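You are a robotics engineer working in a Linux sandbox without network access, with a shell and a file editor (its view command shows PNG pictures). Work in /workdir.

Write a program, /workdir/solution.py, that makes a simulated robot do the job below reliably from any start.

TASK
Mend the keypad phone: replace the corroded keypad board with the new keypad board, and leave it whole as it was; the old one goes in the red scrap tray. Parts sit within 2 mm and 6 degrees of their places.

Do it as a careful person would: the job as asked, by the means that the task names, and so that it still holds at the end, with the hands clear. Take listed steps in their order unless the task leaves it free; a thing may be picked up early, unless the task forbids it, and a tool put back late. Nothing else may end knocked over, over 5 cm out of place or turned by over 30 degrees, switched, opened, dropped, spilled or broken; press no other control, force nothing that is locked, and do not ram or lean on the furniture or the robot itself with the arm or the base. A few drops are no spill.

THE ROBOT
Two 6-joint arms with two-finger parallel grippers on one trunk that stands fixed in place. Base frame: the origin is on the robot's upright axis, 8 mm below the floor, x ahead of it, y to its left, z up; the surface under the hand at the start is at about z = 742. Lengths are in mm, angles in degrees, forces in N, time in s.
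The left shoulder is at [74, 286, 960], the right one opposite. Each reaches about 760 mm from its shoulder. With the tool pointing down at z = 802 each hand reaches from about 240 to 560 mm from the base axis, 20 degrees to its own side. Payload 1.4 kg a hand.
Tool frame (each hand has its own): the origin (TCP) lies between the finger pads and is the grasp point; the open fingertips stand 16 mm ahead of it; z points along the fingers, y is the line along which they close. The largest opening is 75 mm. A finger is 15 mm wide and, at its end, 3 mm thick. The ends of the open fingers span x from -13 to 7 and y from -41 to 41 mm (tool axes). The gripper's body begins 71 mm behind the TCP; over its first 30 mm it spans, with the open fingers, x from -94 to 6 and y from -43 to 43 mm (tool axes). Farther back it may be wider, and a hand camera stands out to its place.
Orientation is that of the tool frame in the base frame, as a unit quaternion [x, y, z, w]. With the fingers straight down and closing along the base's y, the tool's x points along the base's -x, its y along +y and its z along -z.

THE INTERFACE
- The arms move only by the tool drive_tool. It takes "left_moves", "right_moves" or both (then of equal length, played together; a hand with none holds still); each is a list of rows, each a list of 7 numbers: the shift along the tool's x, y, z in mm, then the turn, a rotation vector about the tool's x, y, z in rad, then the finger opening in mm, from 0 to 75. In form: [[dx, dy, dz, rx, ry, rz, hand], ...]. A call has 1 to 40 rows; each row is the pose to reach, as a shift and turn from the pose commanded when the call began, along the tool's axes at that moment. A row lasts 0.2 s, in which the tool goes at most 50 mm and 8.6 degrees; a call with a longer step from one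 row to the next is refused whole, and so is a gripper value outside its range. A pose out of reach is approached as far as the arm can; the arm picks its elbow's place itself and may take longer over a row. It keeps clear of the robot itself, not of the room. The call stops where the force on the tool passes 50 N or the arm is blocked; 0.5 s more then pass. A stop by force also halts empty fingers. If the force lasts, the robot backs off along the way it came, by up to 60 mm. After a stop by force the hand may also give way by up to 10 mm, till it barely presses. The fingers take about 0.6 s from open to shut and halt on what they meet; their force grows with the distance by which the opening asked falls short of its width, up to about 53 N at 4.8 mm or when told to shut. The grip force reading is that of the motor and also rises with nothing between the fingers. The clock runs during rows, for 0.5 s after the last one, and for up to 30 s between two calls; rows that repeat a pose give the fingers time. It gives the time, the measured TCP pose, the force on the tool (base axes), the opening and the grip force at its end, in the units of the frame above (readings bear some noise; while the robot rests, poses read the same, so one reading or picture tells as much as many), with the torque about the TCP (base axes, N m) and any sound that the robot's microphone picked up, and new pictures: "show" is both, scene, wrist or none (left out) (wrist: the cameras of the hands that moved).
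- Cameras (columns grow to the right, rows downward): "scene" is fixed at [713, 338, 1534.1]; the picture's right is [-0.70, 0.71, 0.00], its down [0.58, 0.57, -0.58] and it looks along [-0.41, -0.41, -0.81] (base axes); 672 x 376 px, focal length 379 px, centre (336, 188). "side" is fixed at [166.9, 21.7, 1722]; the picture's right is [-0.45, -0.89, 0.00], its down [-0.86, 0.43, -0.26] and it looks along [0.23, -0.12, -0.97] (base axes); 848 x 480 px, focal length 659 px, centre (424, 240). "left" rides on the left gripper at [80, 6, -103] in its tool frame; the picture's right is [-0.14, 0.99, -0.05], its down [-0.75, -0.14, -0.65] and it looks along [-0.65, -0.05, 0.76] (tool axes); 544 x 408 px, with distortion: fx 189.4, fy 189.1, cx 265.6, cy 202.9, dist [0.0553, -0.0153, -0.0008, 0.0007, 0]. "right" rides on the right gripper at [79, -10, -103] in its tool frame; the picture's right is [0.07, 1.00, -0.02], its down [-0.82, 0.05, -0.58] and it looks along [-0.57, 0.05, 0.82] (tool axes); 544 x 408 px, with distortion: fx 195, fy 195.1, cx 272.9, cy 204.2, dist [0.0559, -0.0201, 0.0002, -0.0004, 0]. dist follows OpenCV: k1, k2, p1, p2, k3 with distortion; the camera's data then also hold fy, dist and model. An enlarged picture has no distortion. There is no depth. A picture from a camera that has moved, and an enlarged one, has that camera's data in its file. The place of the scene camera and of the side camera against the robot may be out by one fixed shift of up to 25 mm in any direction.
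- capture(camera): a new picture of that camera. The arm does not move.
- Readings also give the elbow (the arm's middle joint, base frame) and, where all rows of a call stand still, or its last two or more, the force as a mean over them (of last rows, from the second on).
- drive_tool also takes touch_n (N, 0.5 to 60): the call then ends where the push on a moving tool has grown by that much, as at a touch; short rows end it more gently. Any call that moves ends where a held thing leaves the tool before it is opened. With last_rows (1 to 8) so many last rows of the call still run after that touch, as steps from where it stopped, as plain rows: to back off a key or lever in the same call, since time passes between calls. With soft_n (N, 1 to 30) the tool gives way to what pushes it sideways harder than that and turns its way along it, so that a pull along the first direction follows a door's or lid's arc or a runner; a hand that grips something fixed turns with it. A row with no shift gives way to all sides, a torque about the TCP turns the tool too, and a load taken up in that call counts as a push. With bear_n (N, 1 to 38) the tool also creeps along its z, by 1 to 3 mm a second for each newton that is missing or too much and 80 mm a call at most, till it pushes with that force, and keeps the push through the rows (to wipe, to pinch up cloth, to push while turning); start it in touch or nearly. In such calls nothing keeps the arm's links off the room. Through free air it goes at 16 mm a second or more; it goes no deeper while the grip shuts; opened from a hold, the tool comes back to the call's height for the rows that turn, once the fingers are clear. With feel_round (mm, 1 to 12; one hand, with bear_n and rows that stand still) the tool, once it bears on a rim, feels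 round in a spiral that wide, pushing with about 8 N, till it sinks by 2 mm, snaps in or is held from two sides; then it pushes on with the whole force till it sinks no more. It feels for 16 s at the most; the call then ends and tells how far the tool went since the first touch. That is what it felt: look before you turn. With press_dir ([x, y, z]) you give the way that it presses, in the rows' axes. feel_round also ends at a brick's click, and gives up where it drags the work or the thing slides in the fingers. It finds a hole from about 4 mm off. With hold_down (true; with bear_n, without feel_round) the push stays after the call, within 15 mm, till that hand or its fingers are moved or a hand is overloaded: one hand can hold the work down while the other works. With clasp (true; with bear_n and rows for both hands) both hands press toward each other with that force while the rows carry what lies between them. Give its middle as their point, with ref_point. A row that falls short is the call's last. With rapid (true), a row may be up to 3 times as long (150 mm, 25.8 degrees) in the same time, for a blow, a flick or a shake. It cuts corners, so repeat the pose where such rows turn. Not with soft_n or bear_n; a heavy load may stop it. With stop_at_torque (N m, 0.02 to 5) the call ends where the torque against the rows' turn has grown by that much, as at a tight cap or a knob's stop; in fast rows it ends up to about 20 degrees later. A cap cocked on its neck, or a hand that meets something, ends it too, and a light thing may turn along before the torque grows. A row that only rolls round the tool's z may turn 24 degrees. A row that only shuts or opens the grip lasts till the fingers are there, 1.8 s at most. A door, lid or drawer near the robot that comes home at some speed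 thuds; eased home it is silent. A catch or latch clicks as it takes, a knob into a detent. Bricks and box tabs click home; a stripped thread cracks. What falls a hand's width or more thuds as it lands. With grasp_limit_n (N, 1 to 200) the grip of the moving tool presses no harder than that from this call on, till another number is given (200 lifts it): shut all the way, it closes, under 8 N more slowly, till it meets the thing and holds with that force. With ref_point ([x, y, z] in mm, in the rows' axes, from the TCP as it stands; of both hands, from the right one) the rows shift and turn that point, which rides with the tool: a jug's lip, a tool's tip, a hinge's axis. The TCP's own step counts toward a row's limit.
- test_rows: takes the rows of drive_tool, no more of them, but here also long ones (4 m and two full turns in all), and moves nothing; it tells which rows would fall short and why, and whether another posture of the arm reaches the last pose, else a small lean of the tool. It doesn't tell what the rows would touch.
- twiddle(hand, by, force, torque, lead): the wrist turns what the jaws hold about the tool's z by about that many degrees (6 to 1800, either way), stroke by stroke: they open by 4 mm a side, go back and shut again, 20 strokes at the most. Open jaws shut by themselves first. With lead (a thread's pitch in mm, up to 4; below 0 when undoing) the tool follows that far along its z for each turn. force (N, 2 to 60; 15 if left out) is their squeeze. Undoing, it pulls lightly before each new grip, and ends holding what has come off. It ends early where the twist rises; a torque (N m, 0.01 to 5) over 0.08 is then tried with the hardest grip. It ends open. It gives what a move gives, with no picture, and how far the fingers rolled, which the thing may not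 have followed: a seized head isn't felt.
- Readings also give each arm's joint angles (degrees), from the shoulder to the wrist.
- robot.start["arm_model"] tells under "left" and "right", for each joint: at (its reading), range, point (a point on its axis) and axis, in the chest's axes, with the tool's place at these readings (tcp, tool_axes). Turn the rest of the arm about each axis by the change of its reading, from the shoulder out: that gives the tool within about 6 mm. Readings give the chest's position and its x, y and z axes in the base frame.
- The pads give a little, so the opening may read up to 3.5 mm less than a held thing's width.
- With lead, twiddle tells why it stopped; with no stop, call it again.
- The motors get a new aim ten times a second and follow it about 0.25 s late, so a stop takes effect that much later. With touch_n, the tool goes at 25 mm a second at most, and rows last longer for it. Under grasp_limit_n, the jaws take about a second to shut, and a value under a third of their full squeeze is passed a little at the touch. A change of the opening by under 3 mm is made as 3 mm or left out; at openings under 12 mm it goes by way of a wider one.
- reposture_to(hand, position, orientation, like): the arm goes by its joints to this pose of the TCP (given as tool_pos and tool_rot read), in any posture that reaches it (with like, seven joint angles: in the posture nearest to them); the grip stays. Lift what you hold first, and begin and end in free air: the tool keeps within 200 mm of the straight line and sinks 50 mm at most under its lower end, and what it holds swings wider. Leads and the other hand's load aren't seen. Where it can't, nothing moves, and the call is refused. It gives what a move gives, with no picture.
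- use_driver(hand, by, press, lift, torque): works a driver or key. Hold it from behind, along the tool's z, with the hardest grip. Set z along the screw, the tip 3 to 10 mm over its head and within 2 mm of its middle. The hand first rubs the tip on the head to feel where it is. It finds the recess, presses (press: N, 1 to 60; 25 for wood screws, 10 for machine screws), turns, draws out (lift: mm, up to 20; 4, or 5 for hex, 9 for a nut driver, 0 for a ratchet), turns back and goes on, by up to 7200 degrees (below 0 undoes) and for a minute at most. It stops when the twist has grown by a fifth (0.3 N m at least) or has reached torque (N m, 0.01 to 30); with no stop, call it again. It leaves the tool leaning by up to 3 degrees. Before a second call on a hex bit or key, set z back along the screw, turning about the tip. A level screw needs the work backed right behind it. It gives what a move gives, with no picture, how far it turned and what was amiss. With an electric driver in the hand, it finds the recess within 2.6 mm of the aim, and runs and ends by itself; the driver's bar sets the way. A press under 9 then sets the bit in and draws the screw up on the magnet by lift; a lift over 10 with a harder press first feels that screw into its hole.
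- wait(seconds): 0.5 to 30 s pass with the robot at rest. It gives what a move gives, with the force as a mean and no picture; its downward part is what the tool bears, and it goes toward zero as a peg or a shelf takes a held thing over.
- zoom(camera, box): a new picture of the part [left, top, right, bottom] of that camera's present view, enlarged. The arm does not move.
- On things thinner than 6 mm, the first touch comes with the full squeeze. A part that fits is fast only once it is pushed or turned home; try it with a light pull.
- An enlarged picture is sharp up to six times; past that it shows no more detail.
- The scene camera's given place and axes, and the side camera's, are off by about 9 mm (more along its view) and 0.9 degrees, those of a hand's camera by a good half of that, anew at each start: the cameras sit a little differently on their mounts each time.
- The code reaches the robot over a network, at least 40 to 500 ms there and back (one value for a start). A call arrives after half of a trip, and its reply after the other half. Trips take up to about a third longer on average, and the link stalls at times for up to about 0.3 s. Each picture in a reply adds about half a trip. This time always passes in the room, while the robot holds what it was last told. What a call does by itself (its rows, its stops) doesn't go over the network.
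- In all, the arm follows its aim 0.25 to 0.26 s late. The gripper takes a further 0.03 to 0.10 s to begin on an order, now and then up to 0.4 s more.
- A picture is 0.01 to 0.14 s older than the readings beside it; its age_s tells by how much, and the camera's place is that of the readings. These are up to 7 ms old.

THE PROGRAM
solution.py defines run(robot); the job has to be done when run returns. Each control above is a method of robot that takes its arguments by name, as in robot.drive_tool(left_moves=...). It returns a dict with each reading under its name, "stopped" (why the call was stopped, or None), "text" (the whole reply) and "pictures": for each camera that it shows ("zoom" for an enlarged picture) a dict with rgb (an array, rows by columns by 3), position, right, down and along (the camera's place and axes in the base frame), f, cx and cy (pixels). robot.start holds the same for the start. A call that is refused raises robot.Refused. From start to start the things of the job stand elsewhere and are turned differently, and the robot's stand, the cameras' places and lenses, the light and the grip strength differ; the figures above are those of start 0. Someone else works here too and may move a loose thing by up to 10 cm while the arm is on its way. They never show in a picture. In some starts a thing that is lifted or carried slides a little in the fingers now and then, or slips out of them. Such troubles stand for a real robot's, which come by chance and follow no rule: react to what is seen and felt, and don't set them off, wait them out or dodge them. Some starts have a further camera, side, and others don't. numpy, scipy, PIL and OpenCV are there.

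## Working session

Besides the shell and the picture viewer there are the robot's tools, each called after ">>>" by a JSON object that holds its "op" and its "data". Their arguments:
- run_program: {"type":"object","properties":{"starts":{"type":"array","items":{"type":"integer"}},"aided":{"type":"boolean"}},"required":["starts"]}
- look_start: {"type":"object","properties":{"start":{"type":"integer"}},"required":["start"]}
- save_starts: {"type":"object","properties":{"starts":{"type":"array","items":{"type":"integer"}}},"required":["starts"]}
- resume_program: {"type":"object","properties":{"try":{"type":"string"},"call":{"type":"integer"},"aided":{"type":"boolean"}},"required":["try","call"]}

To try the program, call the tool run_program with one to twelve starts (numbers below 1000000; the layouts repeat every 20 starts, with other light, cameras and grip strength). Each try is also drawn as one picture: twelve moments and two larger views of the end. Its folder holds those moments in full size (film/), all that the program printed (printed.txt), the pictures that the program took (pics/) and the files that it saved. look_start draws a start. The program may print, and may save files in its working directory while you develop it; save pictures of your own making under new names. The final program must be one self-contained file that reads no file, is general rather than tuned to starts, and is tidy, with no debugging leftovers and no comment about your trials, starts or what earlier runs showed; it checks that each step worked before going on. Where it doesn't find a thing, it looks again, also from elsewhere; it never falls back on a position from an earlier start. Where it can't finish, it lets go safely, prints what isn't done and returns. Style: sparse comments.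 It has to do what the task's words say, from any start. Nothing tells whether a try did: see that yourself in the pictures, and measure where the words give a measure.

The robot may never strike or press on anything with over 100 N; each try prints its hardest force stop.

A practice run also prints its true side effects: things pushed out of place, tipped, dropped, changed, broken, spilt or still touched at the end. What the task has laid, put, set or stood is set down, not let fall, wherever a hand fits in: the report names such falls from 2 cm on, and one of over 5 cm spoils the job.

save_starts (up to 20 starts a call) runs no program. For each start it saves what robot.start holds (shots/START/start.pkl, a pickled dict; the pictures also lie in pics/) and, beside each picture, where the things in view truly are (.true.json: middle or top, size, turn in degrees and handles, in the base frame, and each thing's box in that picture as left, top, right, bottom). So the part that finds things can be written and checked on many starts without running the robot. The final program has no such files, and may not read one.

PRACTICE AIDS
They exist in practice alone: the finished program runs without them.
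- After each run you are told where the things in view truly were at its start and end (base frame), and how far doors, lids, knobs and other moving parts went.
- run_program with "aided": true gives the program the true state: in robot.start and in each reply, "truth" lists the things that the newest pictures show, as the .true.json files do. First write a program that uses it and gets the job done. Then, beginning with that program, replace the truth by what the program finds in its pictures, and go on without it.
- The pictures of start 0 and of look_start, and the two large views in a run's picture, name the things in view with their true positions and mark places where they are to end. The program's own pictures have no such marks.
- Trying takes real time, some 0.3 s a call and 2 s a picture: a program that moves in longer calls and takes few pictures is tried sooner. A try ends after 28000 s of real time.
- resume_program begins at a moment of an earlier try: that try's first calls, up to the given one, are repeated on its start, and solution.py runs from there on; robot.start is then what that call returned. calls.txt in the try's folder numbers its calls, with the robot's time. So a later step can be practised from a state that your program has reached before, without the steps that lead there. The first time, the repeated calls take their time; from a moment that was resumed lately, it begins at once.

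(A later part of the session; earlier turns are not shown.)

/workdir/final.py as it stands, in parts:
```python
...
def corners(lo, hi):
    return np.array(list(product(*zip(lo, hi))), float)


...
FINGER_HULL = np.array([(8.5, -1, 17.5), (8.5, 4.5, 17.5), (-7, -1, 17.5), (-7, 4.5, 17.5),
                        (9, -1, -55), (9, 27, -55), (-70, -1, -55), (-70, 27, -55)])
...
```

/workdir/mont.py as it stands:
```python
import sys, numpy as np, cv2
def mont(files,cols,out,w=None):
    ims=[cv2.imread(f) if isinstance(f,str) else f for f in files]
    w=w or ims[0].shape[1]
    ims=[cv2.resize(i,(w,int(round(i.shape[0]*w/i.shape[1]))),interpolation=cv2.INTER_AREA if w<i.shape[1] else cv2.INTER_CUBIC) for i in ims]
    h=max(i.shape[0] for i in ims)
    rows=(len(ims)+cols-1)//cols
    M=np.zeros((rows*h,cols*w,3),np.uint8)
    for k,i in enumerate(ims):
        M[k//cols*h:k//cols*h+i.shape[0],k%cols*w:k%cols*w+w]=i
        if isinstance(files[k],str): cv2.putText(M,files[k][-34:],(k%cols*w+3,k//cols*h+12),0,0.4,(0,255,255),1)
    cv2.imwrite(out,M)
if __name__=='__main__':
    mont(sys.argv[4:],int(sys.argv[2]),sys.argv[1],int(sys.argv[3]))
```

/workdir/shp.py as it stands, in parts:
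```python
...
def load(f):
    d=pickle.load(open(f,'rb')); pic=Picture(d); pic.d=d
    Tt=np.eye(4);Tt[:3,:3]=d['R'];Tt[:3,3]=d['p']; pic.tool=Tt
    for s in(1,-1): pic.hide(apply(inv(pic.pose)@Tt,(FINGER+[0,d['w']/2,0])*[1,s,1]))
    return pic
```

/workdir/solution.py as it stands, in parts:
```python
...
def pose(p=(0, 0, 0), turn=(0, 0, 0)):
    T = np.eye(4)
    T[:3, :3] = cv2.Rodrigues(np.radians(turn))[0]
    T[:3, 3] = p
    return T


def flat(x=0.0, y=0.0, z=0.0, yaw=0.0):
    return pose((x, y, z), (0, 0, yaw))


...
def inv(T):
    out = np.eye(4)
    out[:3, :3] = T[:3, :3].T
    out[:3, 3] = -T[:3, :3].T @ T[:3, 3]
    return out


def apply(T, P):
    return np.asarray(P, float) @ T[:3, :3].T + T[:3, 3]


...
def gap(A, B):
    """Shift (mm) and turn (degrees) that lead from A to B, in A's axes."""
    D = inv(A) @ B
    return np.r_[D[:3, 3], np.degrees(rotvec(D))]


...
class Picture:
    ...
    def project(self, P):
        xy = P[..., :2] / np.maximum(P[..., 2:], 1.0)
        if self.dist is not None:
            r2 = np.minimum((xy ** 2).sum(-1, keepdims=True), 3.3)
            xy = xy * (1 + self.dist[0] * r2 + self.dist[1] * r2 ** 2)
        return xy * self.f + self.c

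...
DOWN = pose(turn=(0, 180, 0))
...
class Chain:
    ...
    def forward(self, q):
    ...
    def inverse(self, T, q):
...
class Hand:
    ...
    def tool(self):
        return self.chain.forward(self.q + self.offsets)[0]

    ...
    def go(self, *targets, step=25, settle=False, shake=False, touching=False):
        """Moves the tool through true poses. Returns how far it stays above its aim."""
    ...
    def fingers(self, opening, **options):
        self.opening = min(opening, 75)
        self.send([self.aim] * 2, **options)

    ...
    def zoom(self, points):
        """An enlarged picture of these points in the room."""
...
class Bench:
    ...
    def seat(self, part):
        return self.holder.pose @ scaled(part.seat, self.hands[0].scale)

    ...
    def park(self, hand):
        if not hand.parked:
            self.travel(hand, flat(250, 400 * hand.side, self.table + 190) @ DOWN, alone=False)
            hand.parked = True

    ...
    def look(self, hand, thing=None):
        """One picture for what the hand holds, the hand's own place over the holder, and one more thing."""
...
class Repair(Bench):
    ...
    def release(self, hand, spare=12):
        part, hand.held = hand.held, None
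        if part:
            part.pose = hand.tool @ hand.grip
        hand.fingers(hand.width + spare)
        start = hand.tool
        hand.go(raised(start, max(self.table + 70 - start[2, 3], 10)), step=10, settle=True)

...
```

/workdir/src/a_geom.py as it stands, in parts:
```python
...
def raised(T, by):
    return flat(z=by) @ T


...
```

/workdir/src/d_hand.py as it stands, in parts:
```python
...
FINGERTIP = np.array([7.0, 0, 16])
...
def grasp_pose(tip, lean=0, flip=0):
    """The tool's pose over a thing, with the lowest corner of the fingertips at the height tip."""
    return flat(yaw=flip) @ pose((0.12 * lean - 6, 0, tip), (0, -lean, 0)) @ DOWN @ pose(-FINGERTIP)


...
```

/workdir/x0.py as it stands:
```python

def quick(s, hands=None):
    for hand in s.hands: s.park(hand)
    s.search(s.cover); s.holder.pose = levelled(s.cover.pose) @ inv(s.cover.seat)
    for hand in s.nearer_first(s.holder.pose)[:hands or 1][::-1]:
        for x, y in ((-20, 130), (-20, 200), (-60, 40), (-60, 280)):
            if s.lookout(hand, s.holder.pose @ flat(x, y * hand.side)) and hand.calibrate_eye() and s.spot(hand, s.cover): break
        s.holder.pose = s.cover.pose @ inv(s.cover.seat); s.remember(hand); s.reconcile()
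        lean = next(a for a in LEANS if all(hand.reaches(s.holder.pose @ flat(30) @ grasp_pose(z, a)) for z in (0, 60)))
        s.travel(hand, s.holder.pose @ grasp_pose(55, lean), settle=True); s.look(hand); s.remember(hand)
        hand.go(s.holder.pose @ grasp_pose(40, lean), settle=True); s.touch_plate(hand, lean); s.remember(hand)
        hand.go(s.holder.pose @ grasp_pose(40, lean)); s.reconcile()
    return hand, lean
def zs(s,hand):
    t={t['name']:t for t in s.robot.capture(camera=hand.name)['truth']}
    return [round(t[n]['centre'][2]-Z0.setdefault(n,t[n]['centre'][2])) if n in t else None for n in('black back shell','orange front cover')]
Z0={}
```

```bash
cd /workdir && ls runs runs/017_start12 | head -120; grep "RES\|!!" runs/017_start12/printed.txt | cut -c1-200
```

```text
runs:
002_start0
003_start0
004_start0
005_start0
006_start0
007_start0
008_start0
009_start0
011_start0
011_start2
011_start4
012_start0
012_start8
013_start11
013_start13
013_start2
013_start3
013_start5
014_start0
014_start12
014_start4
015_start0
015_start12
015_start2
015_start4
016_start12
016_start2
016_start4
017_start12
017_start2
017_start4

runs/017_start12:
calls.txt
film
film.png
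pics
printed.txt
solution.py
v001.jpg
v001.pkl
v002.jpg
v002.pkl
v003.jpg
v003.pkl
v004.jpg
v004.pkl
v005.jpg
v005.pkl
v006.jpg
v006.pkl
v007.jpg
v007.pkl
v008.jpg
v008.pkl
v009.jpg
v009.pkl
v010.jpg
v010.pkl
v011.jpg
v011.pkl
v012.jpg
v012.pkl
v013.jpg
v013.pkl
v014.jpg
v014.pkl
v015.jpg
v015.pkl
v016.jpg
v016.pkl
v017.jpg
v017.pkl
v018.jpg
v018.pkl
v019.jpg
v019.pkl
v020.jpg
v020.pkl
v021.jpg
v021.pkl
v022.jpg
v022.pkl
v023.jpg
v023.pkl
v024.jpg
v024.pkl
v025.jpg
v025.pkl
v026.jpg
v026.pkl
v027.jpg
v027.pkl
v028.jpg
v028.pkl
v029.jpg
v029.pkl
v030.jpg
v030.pkl
v031.jpg
v031.pkl
v032.jpg
v032.pkl
v033.jpg
v033.pkl
v034.jpg
v034.pkl
v035.jpg
v035.pkl
v036.jpg
v036.pkl
v037.jpg
v037.pkl
v038.jpg
v038.pkl
v039.jpg
v039.pkl
v040.jpg
v040.pkl
   !! 50 right pop None [ 1.5  1.  -3.2]
RES straight pop z 22.0 [ 2.2  2.2 -6.1] M*10 [ 0.7 -0.3  0. ] shell,cover [6, 7]    fingers 0 50.7
   !! 72 right snap None [-3.8 -2.4  7.6]
RES      press [(24, 'snap')] [-0.1  0.1  0. ]
   !! 108 right pop None [-1.6 -0.9 -1.8]
RES straight pop z 42.0 [ -1.4   1.5 -14.5] M*10 [1.  0.4 0.7] shell,cover [6, 7]    fingers 0 50.7
   !! 129 right snap None [-0.9 -0.2  4. ]
RES      press [(16, 'snap')] [-0.1  0.1 -0. ]
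   !! 161 right pop None [-0.2 -0.1 -2.9]
RES straight50 pop z 29.5 [ -0.7  -0.1 -10.5] M*10 [2.  0.4 0.5] shell,cover [6, 6]    fingers 0 50.7
   !! 183 right snap None [-2.6 -2.   9.9]
RES      press [(24, 'snap')] [-0.1  0.  -0. ]
   !! 210 right pop None [ 2.1  1.6 -3. ]
RES roll pop z 17.0 [ 3.3  4.  -4.2] M*10 [-5.3  3.   0.8] shell,cover [5, 5]    fingers 0 51.0
   !! 233 right snap None [-1.3 -2.7  9. ]
RES      press [(24, 'snap')] [-0.1  0.   0.1]
   !! 256 right pop None [-2.5 -0.3 -2.3]
RES pitch pop z 9.5 [-4.  -2.4 -2.7] M*10 [ 2.8 -2.8 -1.2] shell,cover [3, 4]    fingers 0 50.7
   !! 278 right snap None [-2.2 -2.2  7.9]
RES      press [(24, 'snap')] [-0.1  0.   0.1]
   !! 299 right pop None [-1.  -1.1 -0.4]
RES y pop z 2.0 [-2.5 -0.2 -0.4] M*10 [-0.3 -0.1 -0.3] shell,cover [7, 8]    fingers 0 51.0
   !! 321 right snap None [-2.6 -1.5  7.3]
RES      press [(24, 'snap')] [-0.1  0.   0.1]
   !! 358 right pop None [-0.2 -1.7 -1.8]
RES x pop z 47.0 [  3.    1.4 -12.6] M*10 [2.2 0.6 1.1] shell,cover [4, 4]    fingers 0 50.7
   !! 380 right snap None [-3.3 -1.8  4.9]
RES      press [(16, 'snap')] [-0.1 -0.   0.1]
   !! 403 right pop None [-2.  -2.2 -0.8]
RES rock pop z 2.0 [-0.5  0.7  0.3] M*10 [0.5 0.1 0.1] shell,cover [5, 6]    fingers 0 51.0
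   !! 425 right snap None [-1.6 -0.4  6.2]
RES      press [(24, 'snap')] [-0.1  0.1  0.1]
   !! 452 right pop None [ 3.1  1.7 -1.4]
RES twist pop z 9.5 [ 3.3  2.4 -1.3] M*10 [-2.4  1.9  8.5] shell,cover [1, 1]    fingers 0 50.7
   !! 475 right snap None [-0.7  0.3  8.9]
RES      press [(24, 'snap')] [-0.1  0.1  0. ]
   !! 510 right pop None [ 1.6  0.7 -2.5]
RES straight pop z 42.0 [ -0.5   1.7 -14.6] M*10 [1.3 0.  0.4] shell,cover [6, 6]    fingers 0 50.7
   !! 532 right snap None [-3.3 -1.1  7.2]
RES      press [(24, 'snap')] [-0.1  0.1  0.1]
```

View /workdir/start0/pics/000_scene.png

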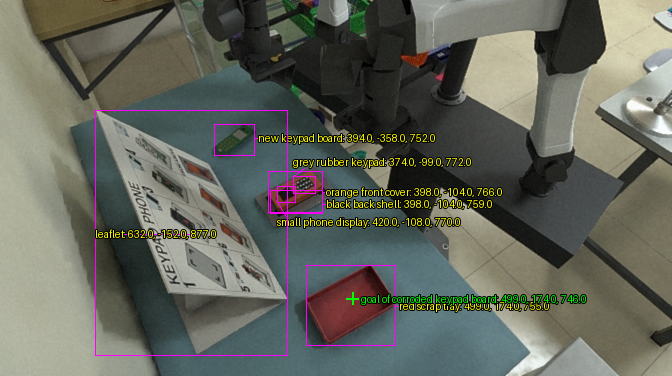

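```bash
cd /workdir && ls runs/017_start12/pics | head -20; ls runs/004_start0 runs/008_start0 runs/009_start0 | head -120; ls view | head -100
```

```text
000_left.json
000_left.png
000_right.json
000_right.png
000_scene.json
000_scene.png
000_side.json
000_side.png
004_scene.json
004_scene.png
005_side.json
005_side.png
009_right.json
009_right.png
010_zoom.json
010_zoom.png
013_zoom.json
013_zoom.png
014_right.json
014_right.png
runs/004_start0:
a.pkl
a.png
b.pkl
b.png
c.pkl
c.png
calls.txt
film
film.png
fl.pkl
fl.png
fr.pkl
fr.png
nb.pkl
nb.png
pics
printed.txt
scene0.pkl
scene0.png
scene1.pkl
scene1.png
side0.pkl
side0.png
solution.py

runs/008_start0:
bg.pkl
bg.png
bg0.pkl
bg0.png
bh.pkl
bh.png
board_a.pkl
board_a.png
board_b.pkl
board_b.png
board_c.pkl
board_c.png
board_d.pkl
board_d.png
board_e.pkl
board_e.png
board_scene.pkl
board_scene.png
board_side.pkl
board_side.png
calls.txt
cover_a.pkl
cover_a.png
fg.pkl
fg.png
fg0.pkl
fg0.png
fh.pkl
fh.png
film
film.png
frame_a.pkl
frame_a.png
frame_b.pkl
frame_b.png
frame_c.pkl
frame_c.png
frame_d.pkl
frame_d.png
frame_e.pkl
frame_e.png
frame_scene.pkl
frame_scene.png
frame_side.pkl
frame_side.png
frame_t.pkl
frame_t.png
pics
printed.txt
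solution.py
tmp.pkl
tmp.png

runs/009_start0:
calls.txt
film
film.png
fing_l.pkl
fing_l.png
fing_l2.pkl
fing_l2.png
fing_scene.pkl
fing_scene.png
nb_a.pkl
nb_a.png
nb_b.pkl
nb_b.png
nb_c.pkl
nb_c.png
nb_d.pkl
nb_d.png
pics
printed.txt
shell_a.pkl
shell_a.png
shell_a2.pkl
shell_a2.png
shell_a3.pkl
shell_a3.png
shell_b.pkl
shell_b.png
shell_c.pkl
shell_c.png
shell_d.pkl
shell_d.png
shell_e.pkl
shell_e.png
shell_scene.pkl
shell_scene.png
shell_side.pkl
shell_side.png
solution.py
tmp.pkl
a.png
b.png
```

View /workdir/runs/017_start12/v006.jpg

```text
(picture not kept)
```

```bash
cd /workdir && cat > x2.py <<'EOF'
def _run(robot):
    import pickle
    s=Repair(robot); L,R=s.hands
    s.park(R)
    k=0
    for T in (flat(400,60,1000,0)@DOWN, flat(400,60,1000,-45)@DOWN, flat(400,60,1000,45)@DOWN, flat(400,60,1000,-45)@pose(turn=(-55,0,0))@DOWN,flat(420,60,1050,-45)@pose(turn=(0,-80,0))@DOWN,flat(400,60,1000,-135)@pose(turn=(0,40,0))@DOWN):
        try: L.go(T,settle=True)
        except Trouble as e: print(e); continue
        for cam in ('scene','side'):
            P=Picture(robot.start['pictures'][cam]); uv=P.project(apply(inv(P.pose)@L.tool,[(0,0,-80)]))[0]
            h=np.array([P.w,P.h])*.26
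            r=robot.zoom(camera=cam,box=[int(v) for v in (*np.maximum(uv-h,0),*np.minimum(uv+h,(P.w,P.h)))])
            pickle.dump((r['pictures']['zoom'],L.tool),open(f'g{k}.pkl','wb')); cv2.imwrite(f'g{k}.png',r['pictures']['zoom']['rgb'][...,::-1]); k+=1
EOF
cat src/*.py dev.py x0.py x2.py > solution.py; python3 -c "
import pickle;d=pickle.load(open('shots/0/start.pkl','rb'));import pprint;pprint.pprint(d['arm_model']['left'])"
```

```text
{'at': [44.67, 18.2, 0.0, 83.1, 78.45, 90.44, 44.54],
 'axis': [[0.0, 0.0, -1.0],
          [0.703, 0.7112, 0.0],
          [0.0, 0.0, 0.0],
          [0.703, 0.7112, 0.0],
          [0.703, 0.7112, 0.0],
          [0.7112, -0.703, 0.0044],
          [-0.0085, -0.0024, 1.0]],
 'point': [[60.0, 300.0, -40.9],
           [74.2, 285.9, 0.0],
           [74.2, 285.9, 0.0],
           [132.8, 228.0, 250.8],
           [312.1, 50.8, 261.6],
           [340.4, 22.8, 187.8],
           [312.6, 50.7, 152.3]],
 'range': [[-148.0, 173.0],
           [-88.0, 118.0],
           [0.0, 0.0],
           [2.0, 175.0],
           [-88.0, 88.0],
           [2.0, 178.0],
           [-118.0, 118.0]],
 'slides': [False, False, False, False, False, False, False],
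 'tcp': [269.7, 51.1, 21.0],
 'tool_axes': [[-1.0, 0.0022, -0.0085],
               [0.0022, 1.0, 0.0024],
               [0.0085, 0.0024, -1.0]]}
```

>>> {"op": "run_program", "data": {"starts": [0]}}

```text
start 0: the program ran to its end; ended at 28 s after 15 calls; force stops 0; side effects: none; picture: runs/018_start0/film.png
truly, at the start (base frame, mm): new keypad board middle [394.0, -358.0, 752.0], turned 97.0 degrees; grey rubber keypad middle [374.0, -99.0, 772.0], turned -101.0 degrees; small phone display middle [420.0, -108.0, 770.0], turned -101.0 degrees; black back shell middle [398.0, -104.0, 759.0], turned -101.0 degrees; orange front cover middle [398.0, -104.0, 766.0], turned -101.0 degrees; scrap top [499.0, 174.0, 746.0], turned -106.0 degrees; narrow board rest middle [389.0, -360.0, 746.0], turned -90.0 degrees; red scrap tray middle [499.0, 174.0, 755.0], turned -106.0 degrees; leaflet middle [632.0, -152.0, 877.0], turned -102.0 degrees
truly, at the end (base frame, mm): new keypad board middle [394.0, -358.0, 752.0], turned 97.0 degrees; grey rubber keypad middle [374.0, -99.0, 772.0], turned -101.0 degrees; small phone display middle [420.0, -108.0, 770.0], turned -101.0 degrees; black back shell middle [398.0, -104.0, 759.0], turned -101.0 degrees; orange front cover middle [398.0, -104.0, 766.0], turned -101.0 degrees; scrap top [499.0, 174.0, 746.0], turned -106.0 degrees; narrow board rest middle [389.0, -360.0, 746.0], turned -90.0 degrees; red scrap tray middle [499.0, 174.0, 755.0], turned -106.0 degrees; leaflet middle [632.0, -152.0, 877.0], turned -102.0 degrees
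    go r (250.0,-400.0,930.0 y0.0 t0.0) err [0.5 0.5 3.1] [ 0.1 -0.1  0.6] short 3.1 F [1.  0.5 0.7] 
    go l (400.0,60.0,1000.0 y0.0 t0.0) err [-50.5  -2.6  -6. ] [ 0.2 -0.9 -0.1] short -6.0 F [-3.9  2.  -2.6] se
a pose is out of reach
    go l (400.0,60.0,1000.0 y45.0 t0.0) err [-26.   -1.7  -5.4] [-0.3  0.  -0. ] short -5.4 F [-0.2  1.7 -1.3] se
a pose is out of reach
    go l (420.0,60.0,1050.0 y-45.0 t80.0) err [-12.3  -1.4  -2.6] [0.1 0.1 0. ] short -2.6 F [ 0.3  0.5 -0.6] se
    go l (400.0,60.0,1000.0 y-135.0 t40.0) err [-1.  -1.9 20.6] [  8.5 -51.7 -41.7] short 20.6 F [-2.4  2.4 -2. ] se
END t 28 cpu 1
```

```bash
cd /workdir && python3 mont.py view/a.png 2 760 runs/018_start0/g[0-7].png
```

```text
(no output)
```

View /workdir/view/a.png

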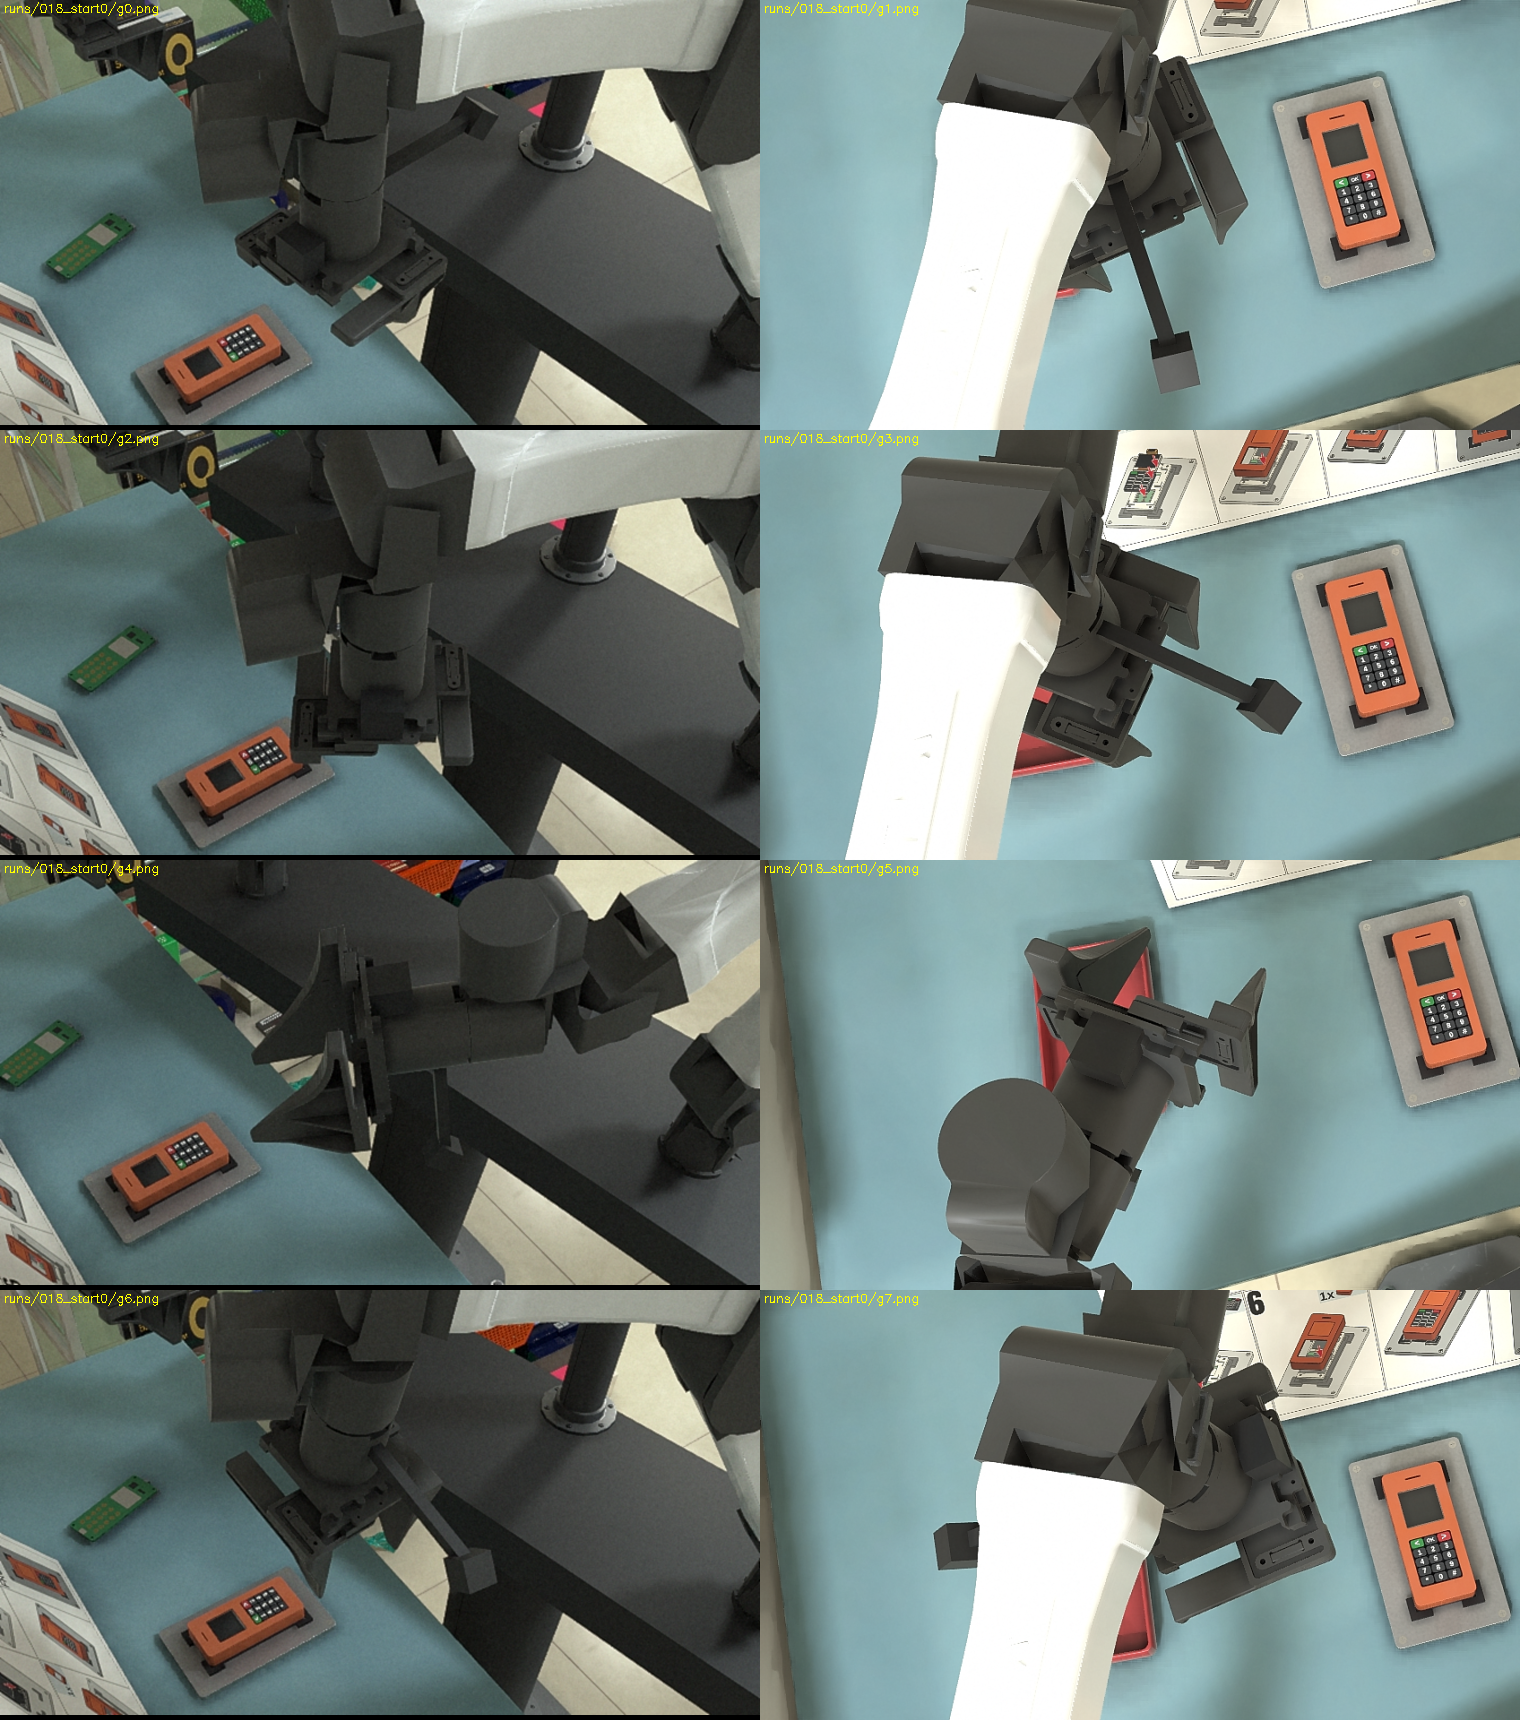

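```bash
cd /workdir && cat bev.py | head -30; cat lay.py | head -20; cat > two.py <<'EOF'
import os; os.system('cat src/*.py > final.py')
from final import *
import pickle, json, glob
from scipy.spatial import cKDTree, ConvexHull
rng=np.random.default_rng(0)
def surf(V,n):
    V=np.array(V,float); H=ConvexHull(V); tri=V[H.simplices]; a=np.linalg.norm(np.cross(tri[:,1]-tri[:,0],tri[:,2]-tri[:,0]),axis=1)
    k=rng.choice(len(tri),n,p=a/a.sum()); w=rng.dirichlet((.4,.4,.4),n)
    return np.vstack([V,(tri[k]*w[...,None]).sum(1)])
def grip(o):
    P=[surf(corners((-94,-43,-82),(6,43,-62)),400)]
    for s in (1,-1):
        P.append(surf((FINGER_HULL+(0,o/2,0))*(1,s,1),300)); P.append(surf((corners((-88,0,-70),(8,30,-52))+(0,o/2,0))*(1,s,1),200))
    P.append(surf([(-44+30*np.cos(a),30*np.sin(a),z) for a in np.arange(12)*np.pi/6 for z in(-80,-200)],400))
    P.append(surf(corners((68,-18,-130),(105,18,-92)),150)); P.append(surf(corners((-15,-8,-120),(80,8,-100)),100))
    return np.vstack(P)
def truth(s):
    t={}
    for f in glob.glob(f'shots/{s}/pics/*.true.json')+glob.glob(f'shots/{s}/*.true.json'):
        d=json.load(open(f))
        for x in (d if isinstance(d,list) else d['things']): t[x['name']]=x
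    return t
class Rb: pass
def setup(s):
    r=Rb(); r.start=pickle.load(open(f'shots/{s}/start.pkl','rb')); return Repair(r)
if __name__=='__main__':
    print(truth(0)['orange front cover'])
EOF
python3 two.py
```

```text
import numpy as np, cv2, pickle, json, glob, sys
from mont import mont
def T(s):
    T={}
    for f in glob.glob(f'shots/{s}/pics/*.true.json'):
        for t in json.load(open(f))['things']: T[t['name']]=t
    return T
def proj(c,P):
    d=P-c['position']; z=d@c['along']; x=d@c['right']/z; y=d@c['down']/z
    if 'dist' in c:
        k=c['dist']; r=x*x+y*y; g=1+k[0]*r+k[1]*r*r; g=np.where(r>3.3,100,g); x=x*g;y=y*g
    return np.where(z>0,c['cx']+c['f']*x,-9), c['cy']+c.get('fy',c['f'])*y
if __name__=='__main__':
  ims=[]
  for s in range(20,40):
    t=T(s); t0=T(s-20); st=pickle.load(open(f'shots/{s}/start.pkl','rb'))
    print(s,len(st['pictures']),set(t)-set(T(0)),end='; ')
    z=t0['leaflet']['foot_top_z'][0]
    X,Y=np.meshgrid(np.arange(800,50,-3.),np.arange(700,-750,-3.),indexing='ij')
    c=st['pictures']['scene']; u,v=proj(c,np.stack([X,Y,X*0+z],-1))
    ims.append(cv2.remap(c['rgb'][...,::-1].copy(),u.astype('f'),v.astype('f'),1))
  mont(ims,4,'view/a.png')
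from bev import *
ims=[]
for s in range(20):
    t={**T(s+20),**T(s)}; im=np.full((270,400,3),255,np.uint8)
    px=lambda p:(int(200-p[1]/3.2),int(270-p[0]/3.2))
    for n,c in(('orange front cover',(0,128,255)),('narrow board rest',(90,90,90)),('new keypad board',(0,160,0)),('red scrap tray',(0,0,255)),('leaflet',(200,0,0))):
        o=t[n]; b=cv2.boxPoints((o['centre'][:2],o['size'][:2],o['yaw'])); cv2.polylines(im,[np.array([px(p) for p in b])],True,c,1,cv2.LINE_AA)
        if n.startswith('new'): a=np.radians(o['yaw']+90); cv2.circle(im,px(np.array(o['centre'][:2])+45*np.array([np.cos(a),np.sin(a)])),3,c,-1)
        if n.startswith('or'): b=cv2.boxPoints((o['centre'][:2],(100,170),o['yaw'])); cv2.polylines(im,[np.array([px(p) for p in b])],True,(150,150,150),1)
    for y in(300,-300): cv2.circle(im,px((60,y)),3,0,-1); cv2.circle(im,px((60,y)),int(480/3.2),(200,200,200),1)
    cv2.putText(im,str(s),(5,20),0,.6,0); cv2.rectangle(im,(0,0),(399,269),0); ims.append(im)
print(t['leaflet'])
mont(ims,4,'view/a.png')
{'name': 'orange front cover', 'centre': [398.0, -104.0, 766.0], 'size': [53.0, 121.0, 19.0], 'yaw': -101.0, 'tilt': 0, 'foot_top_z': [757.0, 776.0], 'box': [161, 161, 201, 215]}
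```

```bash
cd /workdir && cat > two2.py <<'EOF'
from two import *
np.set_printoptions(precision=0,suppress=True,linewidth=200)
GA=grip(52); GB=grip(0)
def thumb(az,lean,roll,side,x=-23,y=0):
    # az: direction the tool points to, against the phone's x; side=1 left hand
    return flat(x,y*side,25.4,-az*side)@pose(turn=(0,-lean,0))@flat(yaw=roll*side)@DOWN@pose(-FINGERTIP)
for dx in (0,25):
  for la in (0,15,30):
    A=flat(dx,0,6.55)@grasp_pose(5,la); tr=cKDTree(np.vstack([apply(raised(A,z),GA) for z in (0,15)]))
    print('dx',dx,'leanA',la)
    for lean in (45,55,65):
        row=''
        for roll in (-90,-45,0,45,90):
            row+=' |'+''.join('%4d'%tr.query(apply(thumb(az,lean,roll,1),GB))[0].min() for az in (20,40,60,80))+' (%3d)'%(apply(thumb(0,lean,roll,1),GB[GB[:,2]<-50])[:,2].min()+8)
        print('  ',lean,row)
EOF
python3 two2.py
```

```text
dx 0 leanA 0
   45  |   1   0   2   7 ( 58) |   0   0   0   0 ( 51) |   1   0   0   0 ( 40) |   0   0   0   0 ( 51) |   2   1   0   0 ( 58)
   55  |   3   4   3  16 ( 42) |   1   0   0   0 ( 28) |   0   1   1   0 ( 15) |   1   0   0   0 ( 28) |   6   2   1   0 ( 42)
   65  |  13  14  19  17 ( 27) |   0   0   0   1 (  4) |   0   0   0   0 ( -9) |   5   5   0   0 (  4) |  12   4   1   0 ( 27)
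dx 0 leanA 15
   45  |   0   1   0   0 ( 58) |   0   1   0   0 ( 51) |   0   0   0   0 ( 40) |   0   0   0   0 ( 51) |   0   0   0   0 ( 58)
   55  |   0   1   0   2 ( 42) |   0   0   0   0 ( 28) |   0   0   0   0 ( 15) |   0   0   0   0 ( 28) |   1   0   0   0 ( 42)
   65  |   2   1   1   5 ( 27) |   0   0   0   1 (  4) |   0   1   0   0 ( -9) |   1   0   0   0 (  4) |   7   0   1   0 ( 27)
dx 0 leanA 30
   45  |   0   0   0   0 ( 58) |   0   0   0   0 ( 51) |   0   0   0   0 ( 40) |   0   0   0   0 ( 51) |   0   0   0   0 ( 58)
   55  |   0   0   0   0 ( 42) |   1   0   0   0 ( 28) |   0   0   0   0 ( 15) |   0   0   0   0 ( 28) |   1   0   0   0 ( 42)
   65  |   0   0   1   0 ( 27) |   1   0   0   0 (  4) |   0   0   0   0 ( -9) |   0   0   0   0 (  4) |   1   0   0   0 ( 27)
dx 25 leanA 0
   45  |   1   1   1   6 ( 58) |   1   0   0   0 ( 51) |   1   0   0   0 ( 40) |   1   0   0   0 ( 51) |   3   5   0   0 ( 58)
   55  |   4   4  10  18 ( 42) |   0   0   0   0 ( 28) |   0   0   0   0 ( 15) |   2   2   1   0 ( 28) |   5  18   6   0 ( 42)
   65  |  17  19  24  33 ( 27) |   1   0   1   1 (  4) |   0   0   1   2 ( -9) |   6  15   6   0 (  4) |  18  29  14   0 ( 27)
dx 25 leanA 15
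   45  |   0   0   1   0 ( 58) |   0   1   0   0 ( 51) |   1   0   0   0 ( 40) |   0   0   0   0 ( 51) |   1   4   1   0 ( 58)
   55  |   0   0   1   8 ( 42) |   0   0   0   0 ( 28) |   0   0   0   0 ( 15) |   1   1   0   0 ( 28) |   0  14   0   0 ( 42)
   65  |   1   2   1  21 ( 27) |   1   0   0   0 (  4) |   0   1   0   1 ( -9) |   1   3   0   0 (  4) |   4  17   5   2 ( 27)
dx 25 leanA 30
   45  |   0   0   0   0 ( 58) |   0   0   0   0 ( 51) |   1   0   0   0 ( 40) |   0   0   0   0 ( 51) |   2   1   0   0 ( 58)
   55  |   0   0   0   3 ( 42) |   0   0   0   0 ( 28) |   0   0   0   0 ( 15) |   0   0   0   0 ( 28) |   0   1   1   0 ( 42)
   65  |   1   0   1  10 ( 27) |   0   0   0   1 (  4) |   0   0   0   0 ( -9) |   1   1   0   0 (  4) |   3   2   1   1 ( 27)
```

```bash
cd /workdir
cat > x3.py <<'EOF'
def _run(robot):
    s=Repair(robot); hand,lean=quick(s); c=s.cover; seat=s.seat(c); zs(s,hand); LOG=[]
    V=[('twist',[pose((0,0,-2),(0,0,a)) for a in (3,6,9,12,15,18,6,-6,-9,-12,-15,-18,-6,0)]),
       ('twist+roll',[pose((0,0,-6),(0,0,a)) for a in (4,8,12)]+[pose((0,0,-3),(a,0,12)) for a in (2,4,6,8,4,0,-2,-4,-6,-8,0)]),
       ('twist+pull',[pose((0,0,-6),(0,0,a)) for a in (4,8,12)]+[pose((0,0,z),(0,0,12)) for z in range(0,50,4)]),
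       ('x',[pose((a,0,-10)) for a in (10,20,30,40,50,20,-20,-30,-40,-50,0)]),
       ('y',[pose((0,a,-10)) for a in (10,20,30,40,20,0,-10,-20,-30,-40,0)])]
    for name,Ds in V:
        G=grasp_pose(4,lean); hand.opening=72
        hand.go(seat@G,step=8,settle=True)
        hand.fingers(0,grasp_limit_n=200); hand.held,hand.grip=c,inv(hand.tool)@c.pose
        print('RES',name)
        for D in Ds:
            hand.go(seat@D@G,step=4); hand.fingers(0)
            d=gap(seat,hand.tool@hand.grip)
            print('RES    ',gap(np.eye(4),D),'moved',d,'F',hand.F@seat[:3,:3],'M*10',hand.M@seat[:3,:3]*10)
            LOG.append((hand.chain.inverse(hand.aim,hand.q)-hand.q,hand.chain.forward(hand.q)[1].T@np.r_[hand.F/1000,hand.M]))
            if d[2]>5: break
        hand.go(raised(seat@G,3),touching=True)
        hand.go(raised(seat@G,8),settle=True,touching=True); s.look(hand)
        print('RES',name,'shell,cover',zs(s,hand))
        for i in range(2): hand.go(raised(seat,7)@inv(hand.grip),settle=True,touching=True); s.look(hand)
        hand.go(raised(seat,0)@inv(hand.grip),step=1.2,shake=True,touching=True); H=[(0,hand.heard)]
        for d in range(8,57,8):
            hand.go(raised(seat,-d)@inv(hand.grip),step=4); H.append((d,hand.heard))
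        hand.go(raised(seat,-4)@inv(hand.grip),step=8); s.release(hand); c.pose=seat; s.look(hand,c); print('\nRES      press',[h for h in H if h[1]],gap(seat,c.pose)[:3])
        np.save('K.npy',LOG)
EOF
cat src/*.py dev.py x0.py x3.py > solution.py
```

```text
(no output)
```

>>> {"op": "run_program", "data": {"starts": [12], "aided": true}}

```text
start 12: the program ran to its end; ended at 387 s after 250 calls; force stops 0; side effects: none; picture: runs/019_start12/film.png
truly, at the start (base frame, mm): new keypad board middle [484.0, -292.0, 740.0], turned -101.0 degrees; grey rubber keypad middle [352.0, -21.0, 758.0], turned -96.0 degrees; small phone display middle [396.0, -25.0, 757.0], turned -96.0 degrees; black back shell middle [374.0, -23.0, 747.0], turned -96.0 degrees; orange front cover middle [374.0, -23.0, 753.0], turned -96.0 degrees; scrap top [431.0, 319.0, 734.0], turned -113.0 degrees; narrow board rest middle [486.0, -293.0, 734.0], turned -76.0 degrees; leaflet middle [613.0, -21.0, 858.0], turned -100.0 degrees; red scrap tray middle [431.0, 319.0, 742.0], turned -113.0 degrees
truly, at the end (base frame, mm): new keypad board middle [484.0, -292.0, 740.0], turned -101.0 degrees; grey rubber keypad middle [351.0, -20.0, 758.0], turned -96.0 degrees; small phone display middle [396.0, -25.0, 757.0], turned -96.0 degrees; black back shell middle [374.0, -23.0, 747.0], turned -96.0 degrees; orange front cover middle [374.0, -23.0, 753.0], turned -96.0 degrees; scrap top [431.0, 319.0, 734.0], turned -113.0 degrees; leaflet middle [613.0, -21.0, 858.0], turned -100.0 degrees; red scrap tray middle [431.0, 319.0, 742.0], turned -113.0 degrees; narrow board rest middle [486.0, -293.0, 734.0], turned -76.0 degrees; coiled cable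 middle [413.0, 679.0, 901.0]
 -3.1  8.3] 
    go r (379.9,-25.3,726.4 y-4.2 t1.9) err [-0.2  0.1 30. ] [ 0.2  0.  -0. ] short 30.0 F [-2.1 -3.8 12.3] 
    go r (379.9,-25.3,718.4 y-4.2 t1.9) err [-0.2  0.2 37.8] [ 0.2  0.  -0. ] short 37.8 F [-2.8 -3.6 15.2] 
    go r (379.9,-25.3,710.4 y-4.2 t1.9) err [ 0.8 -0.6 45.3] [0.3 0.2 0.2] short 45.4 F [-5.  -4.8 18.6] 
    go r (379.9,-25.3,702.4 y-4.2 t1.9) err [ 0.1  0.4 52.7] [ 0.5  0.6 -0. ] short 52.8 F [-5.4 -6.8 23. ] 
    go r (379.9,-25.3,754.4 y-4.2 t1.9) err [0.1 0.3 3.7] [ 0.3  0.6 -0. ] short 3.8 F [1.5 1.6 2.3] 
   fingers 63.0 63.0
    go r (380.4,-24.5,796.0 y-4.2 t1.9) err [0.8 0.4 0.8] [-0.1 -0.1  0.1] short 0.8 F [0.  1.2 0.7] se
   v025 r phone holder r 4 q 0.84 [ 1.1 -0.2 -0.5  0.2  0.1 -0.1] (378.6,-25.1,733.5 y-5.2 t0.3)
   v025 r front cover r 4 q 0.93 [-0.1 -0.   0.1 -0.3 -0.  -0. ] (377.3,-24.8,740.7 y-5.1 t0.3)
     in holder front cover [-0.1 -0.   0.1 -0.3 -0.  -0. ] [0.2 0.3]

RES      press [(24, 'snap')] [-0.1 -0.   0.1]
END t 387 cpu 5
```

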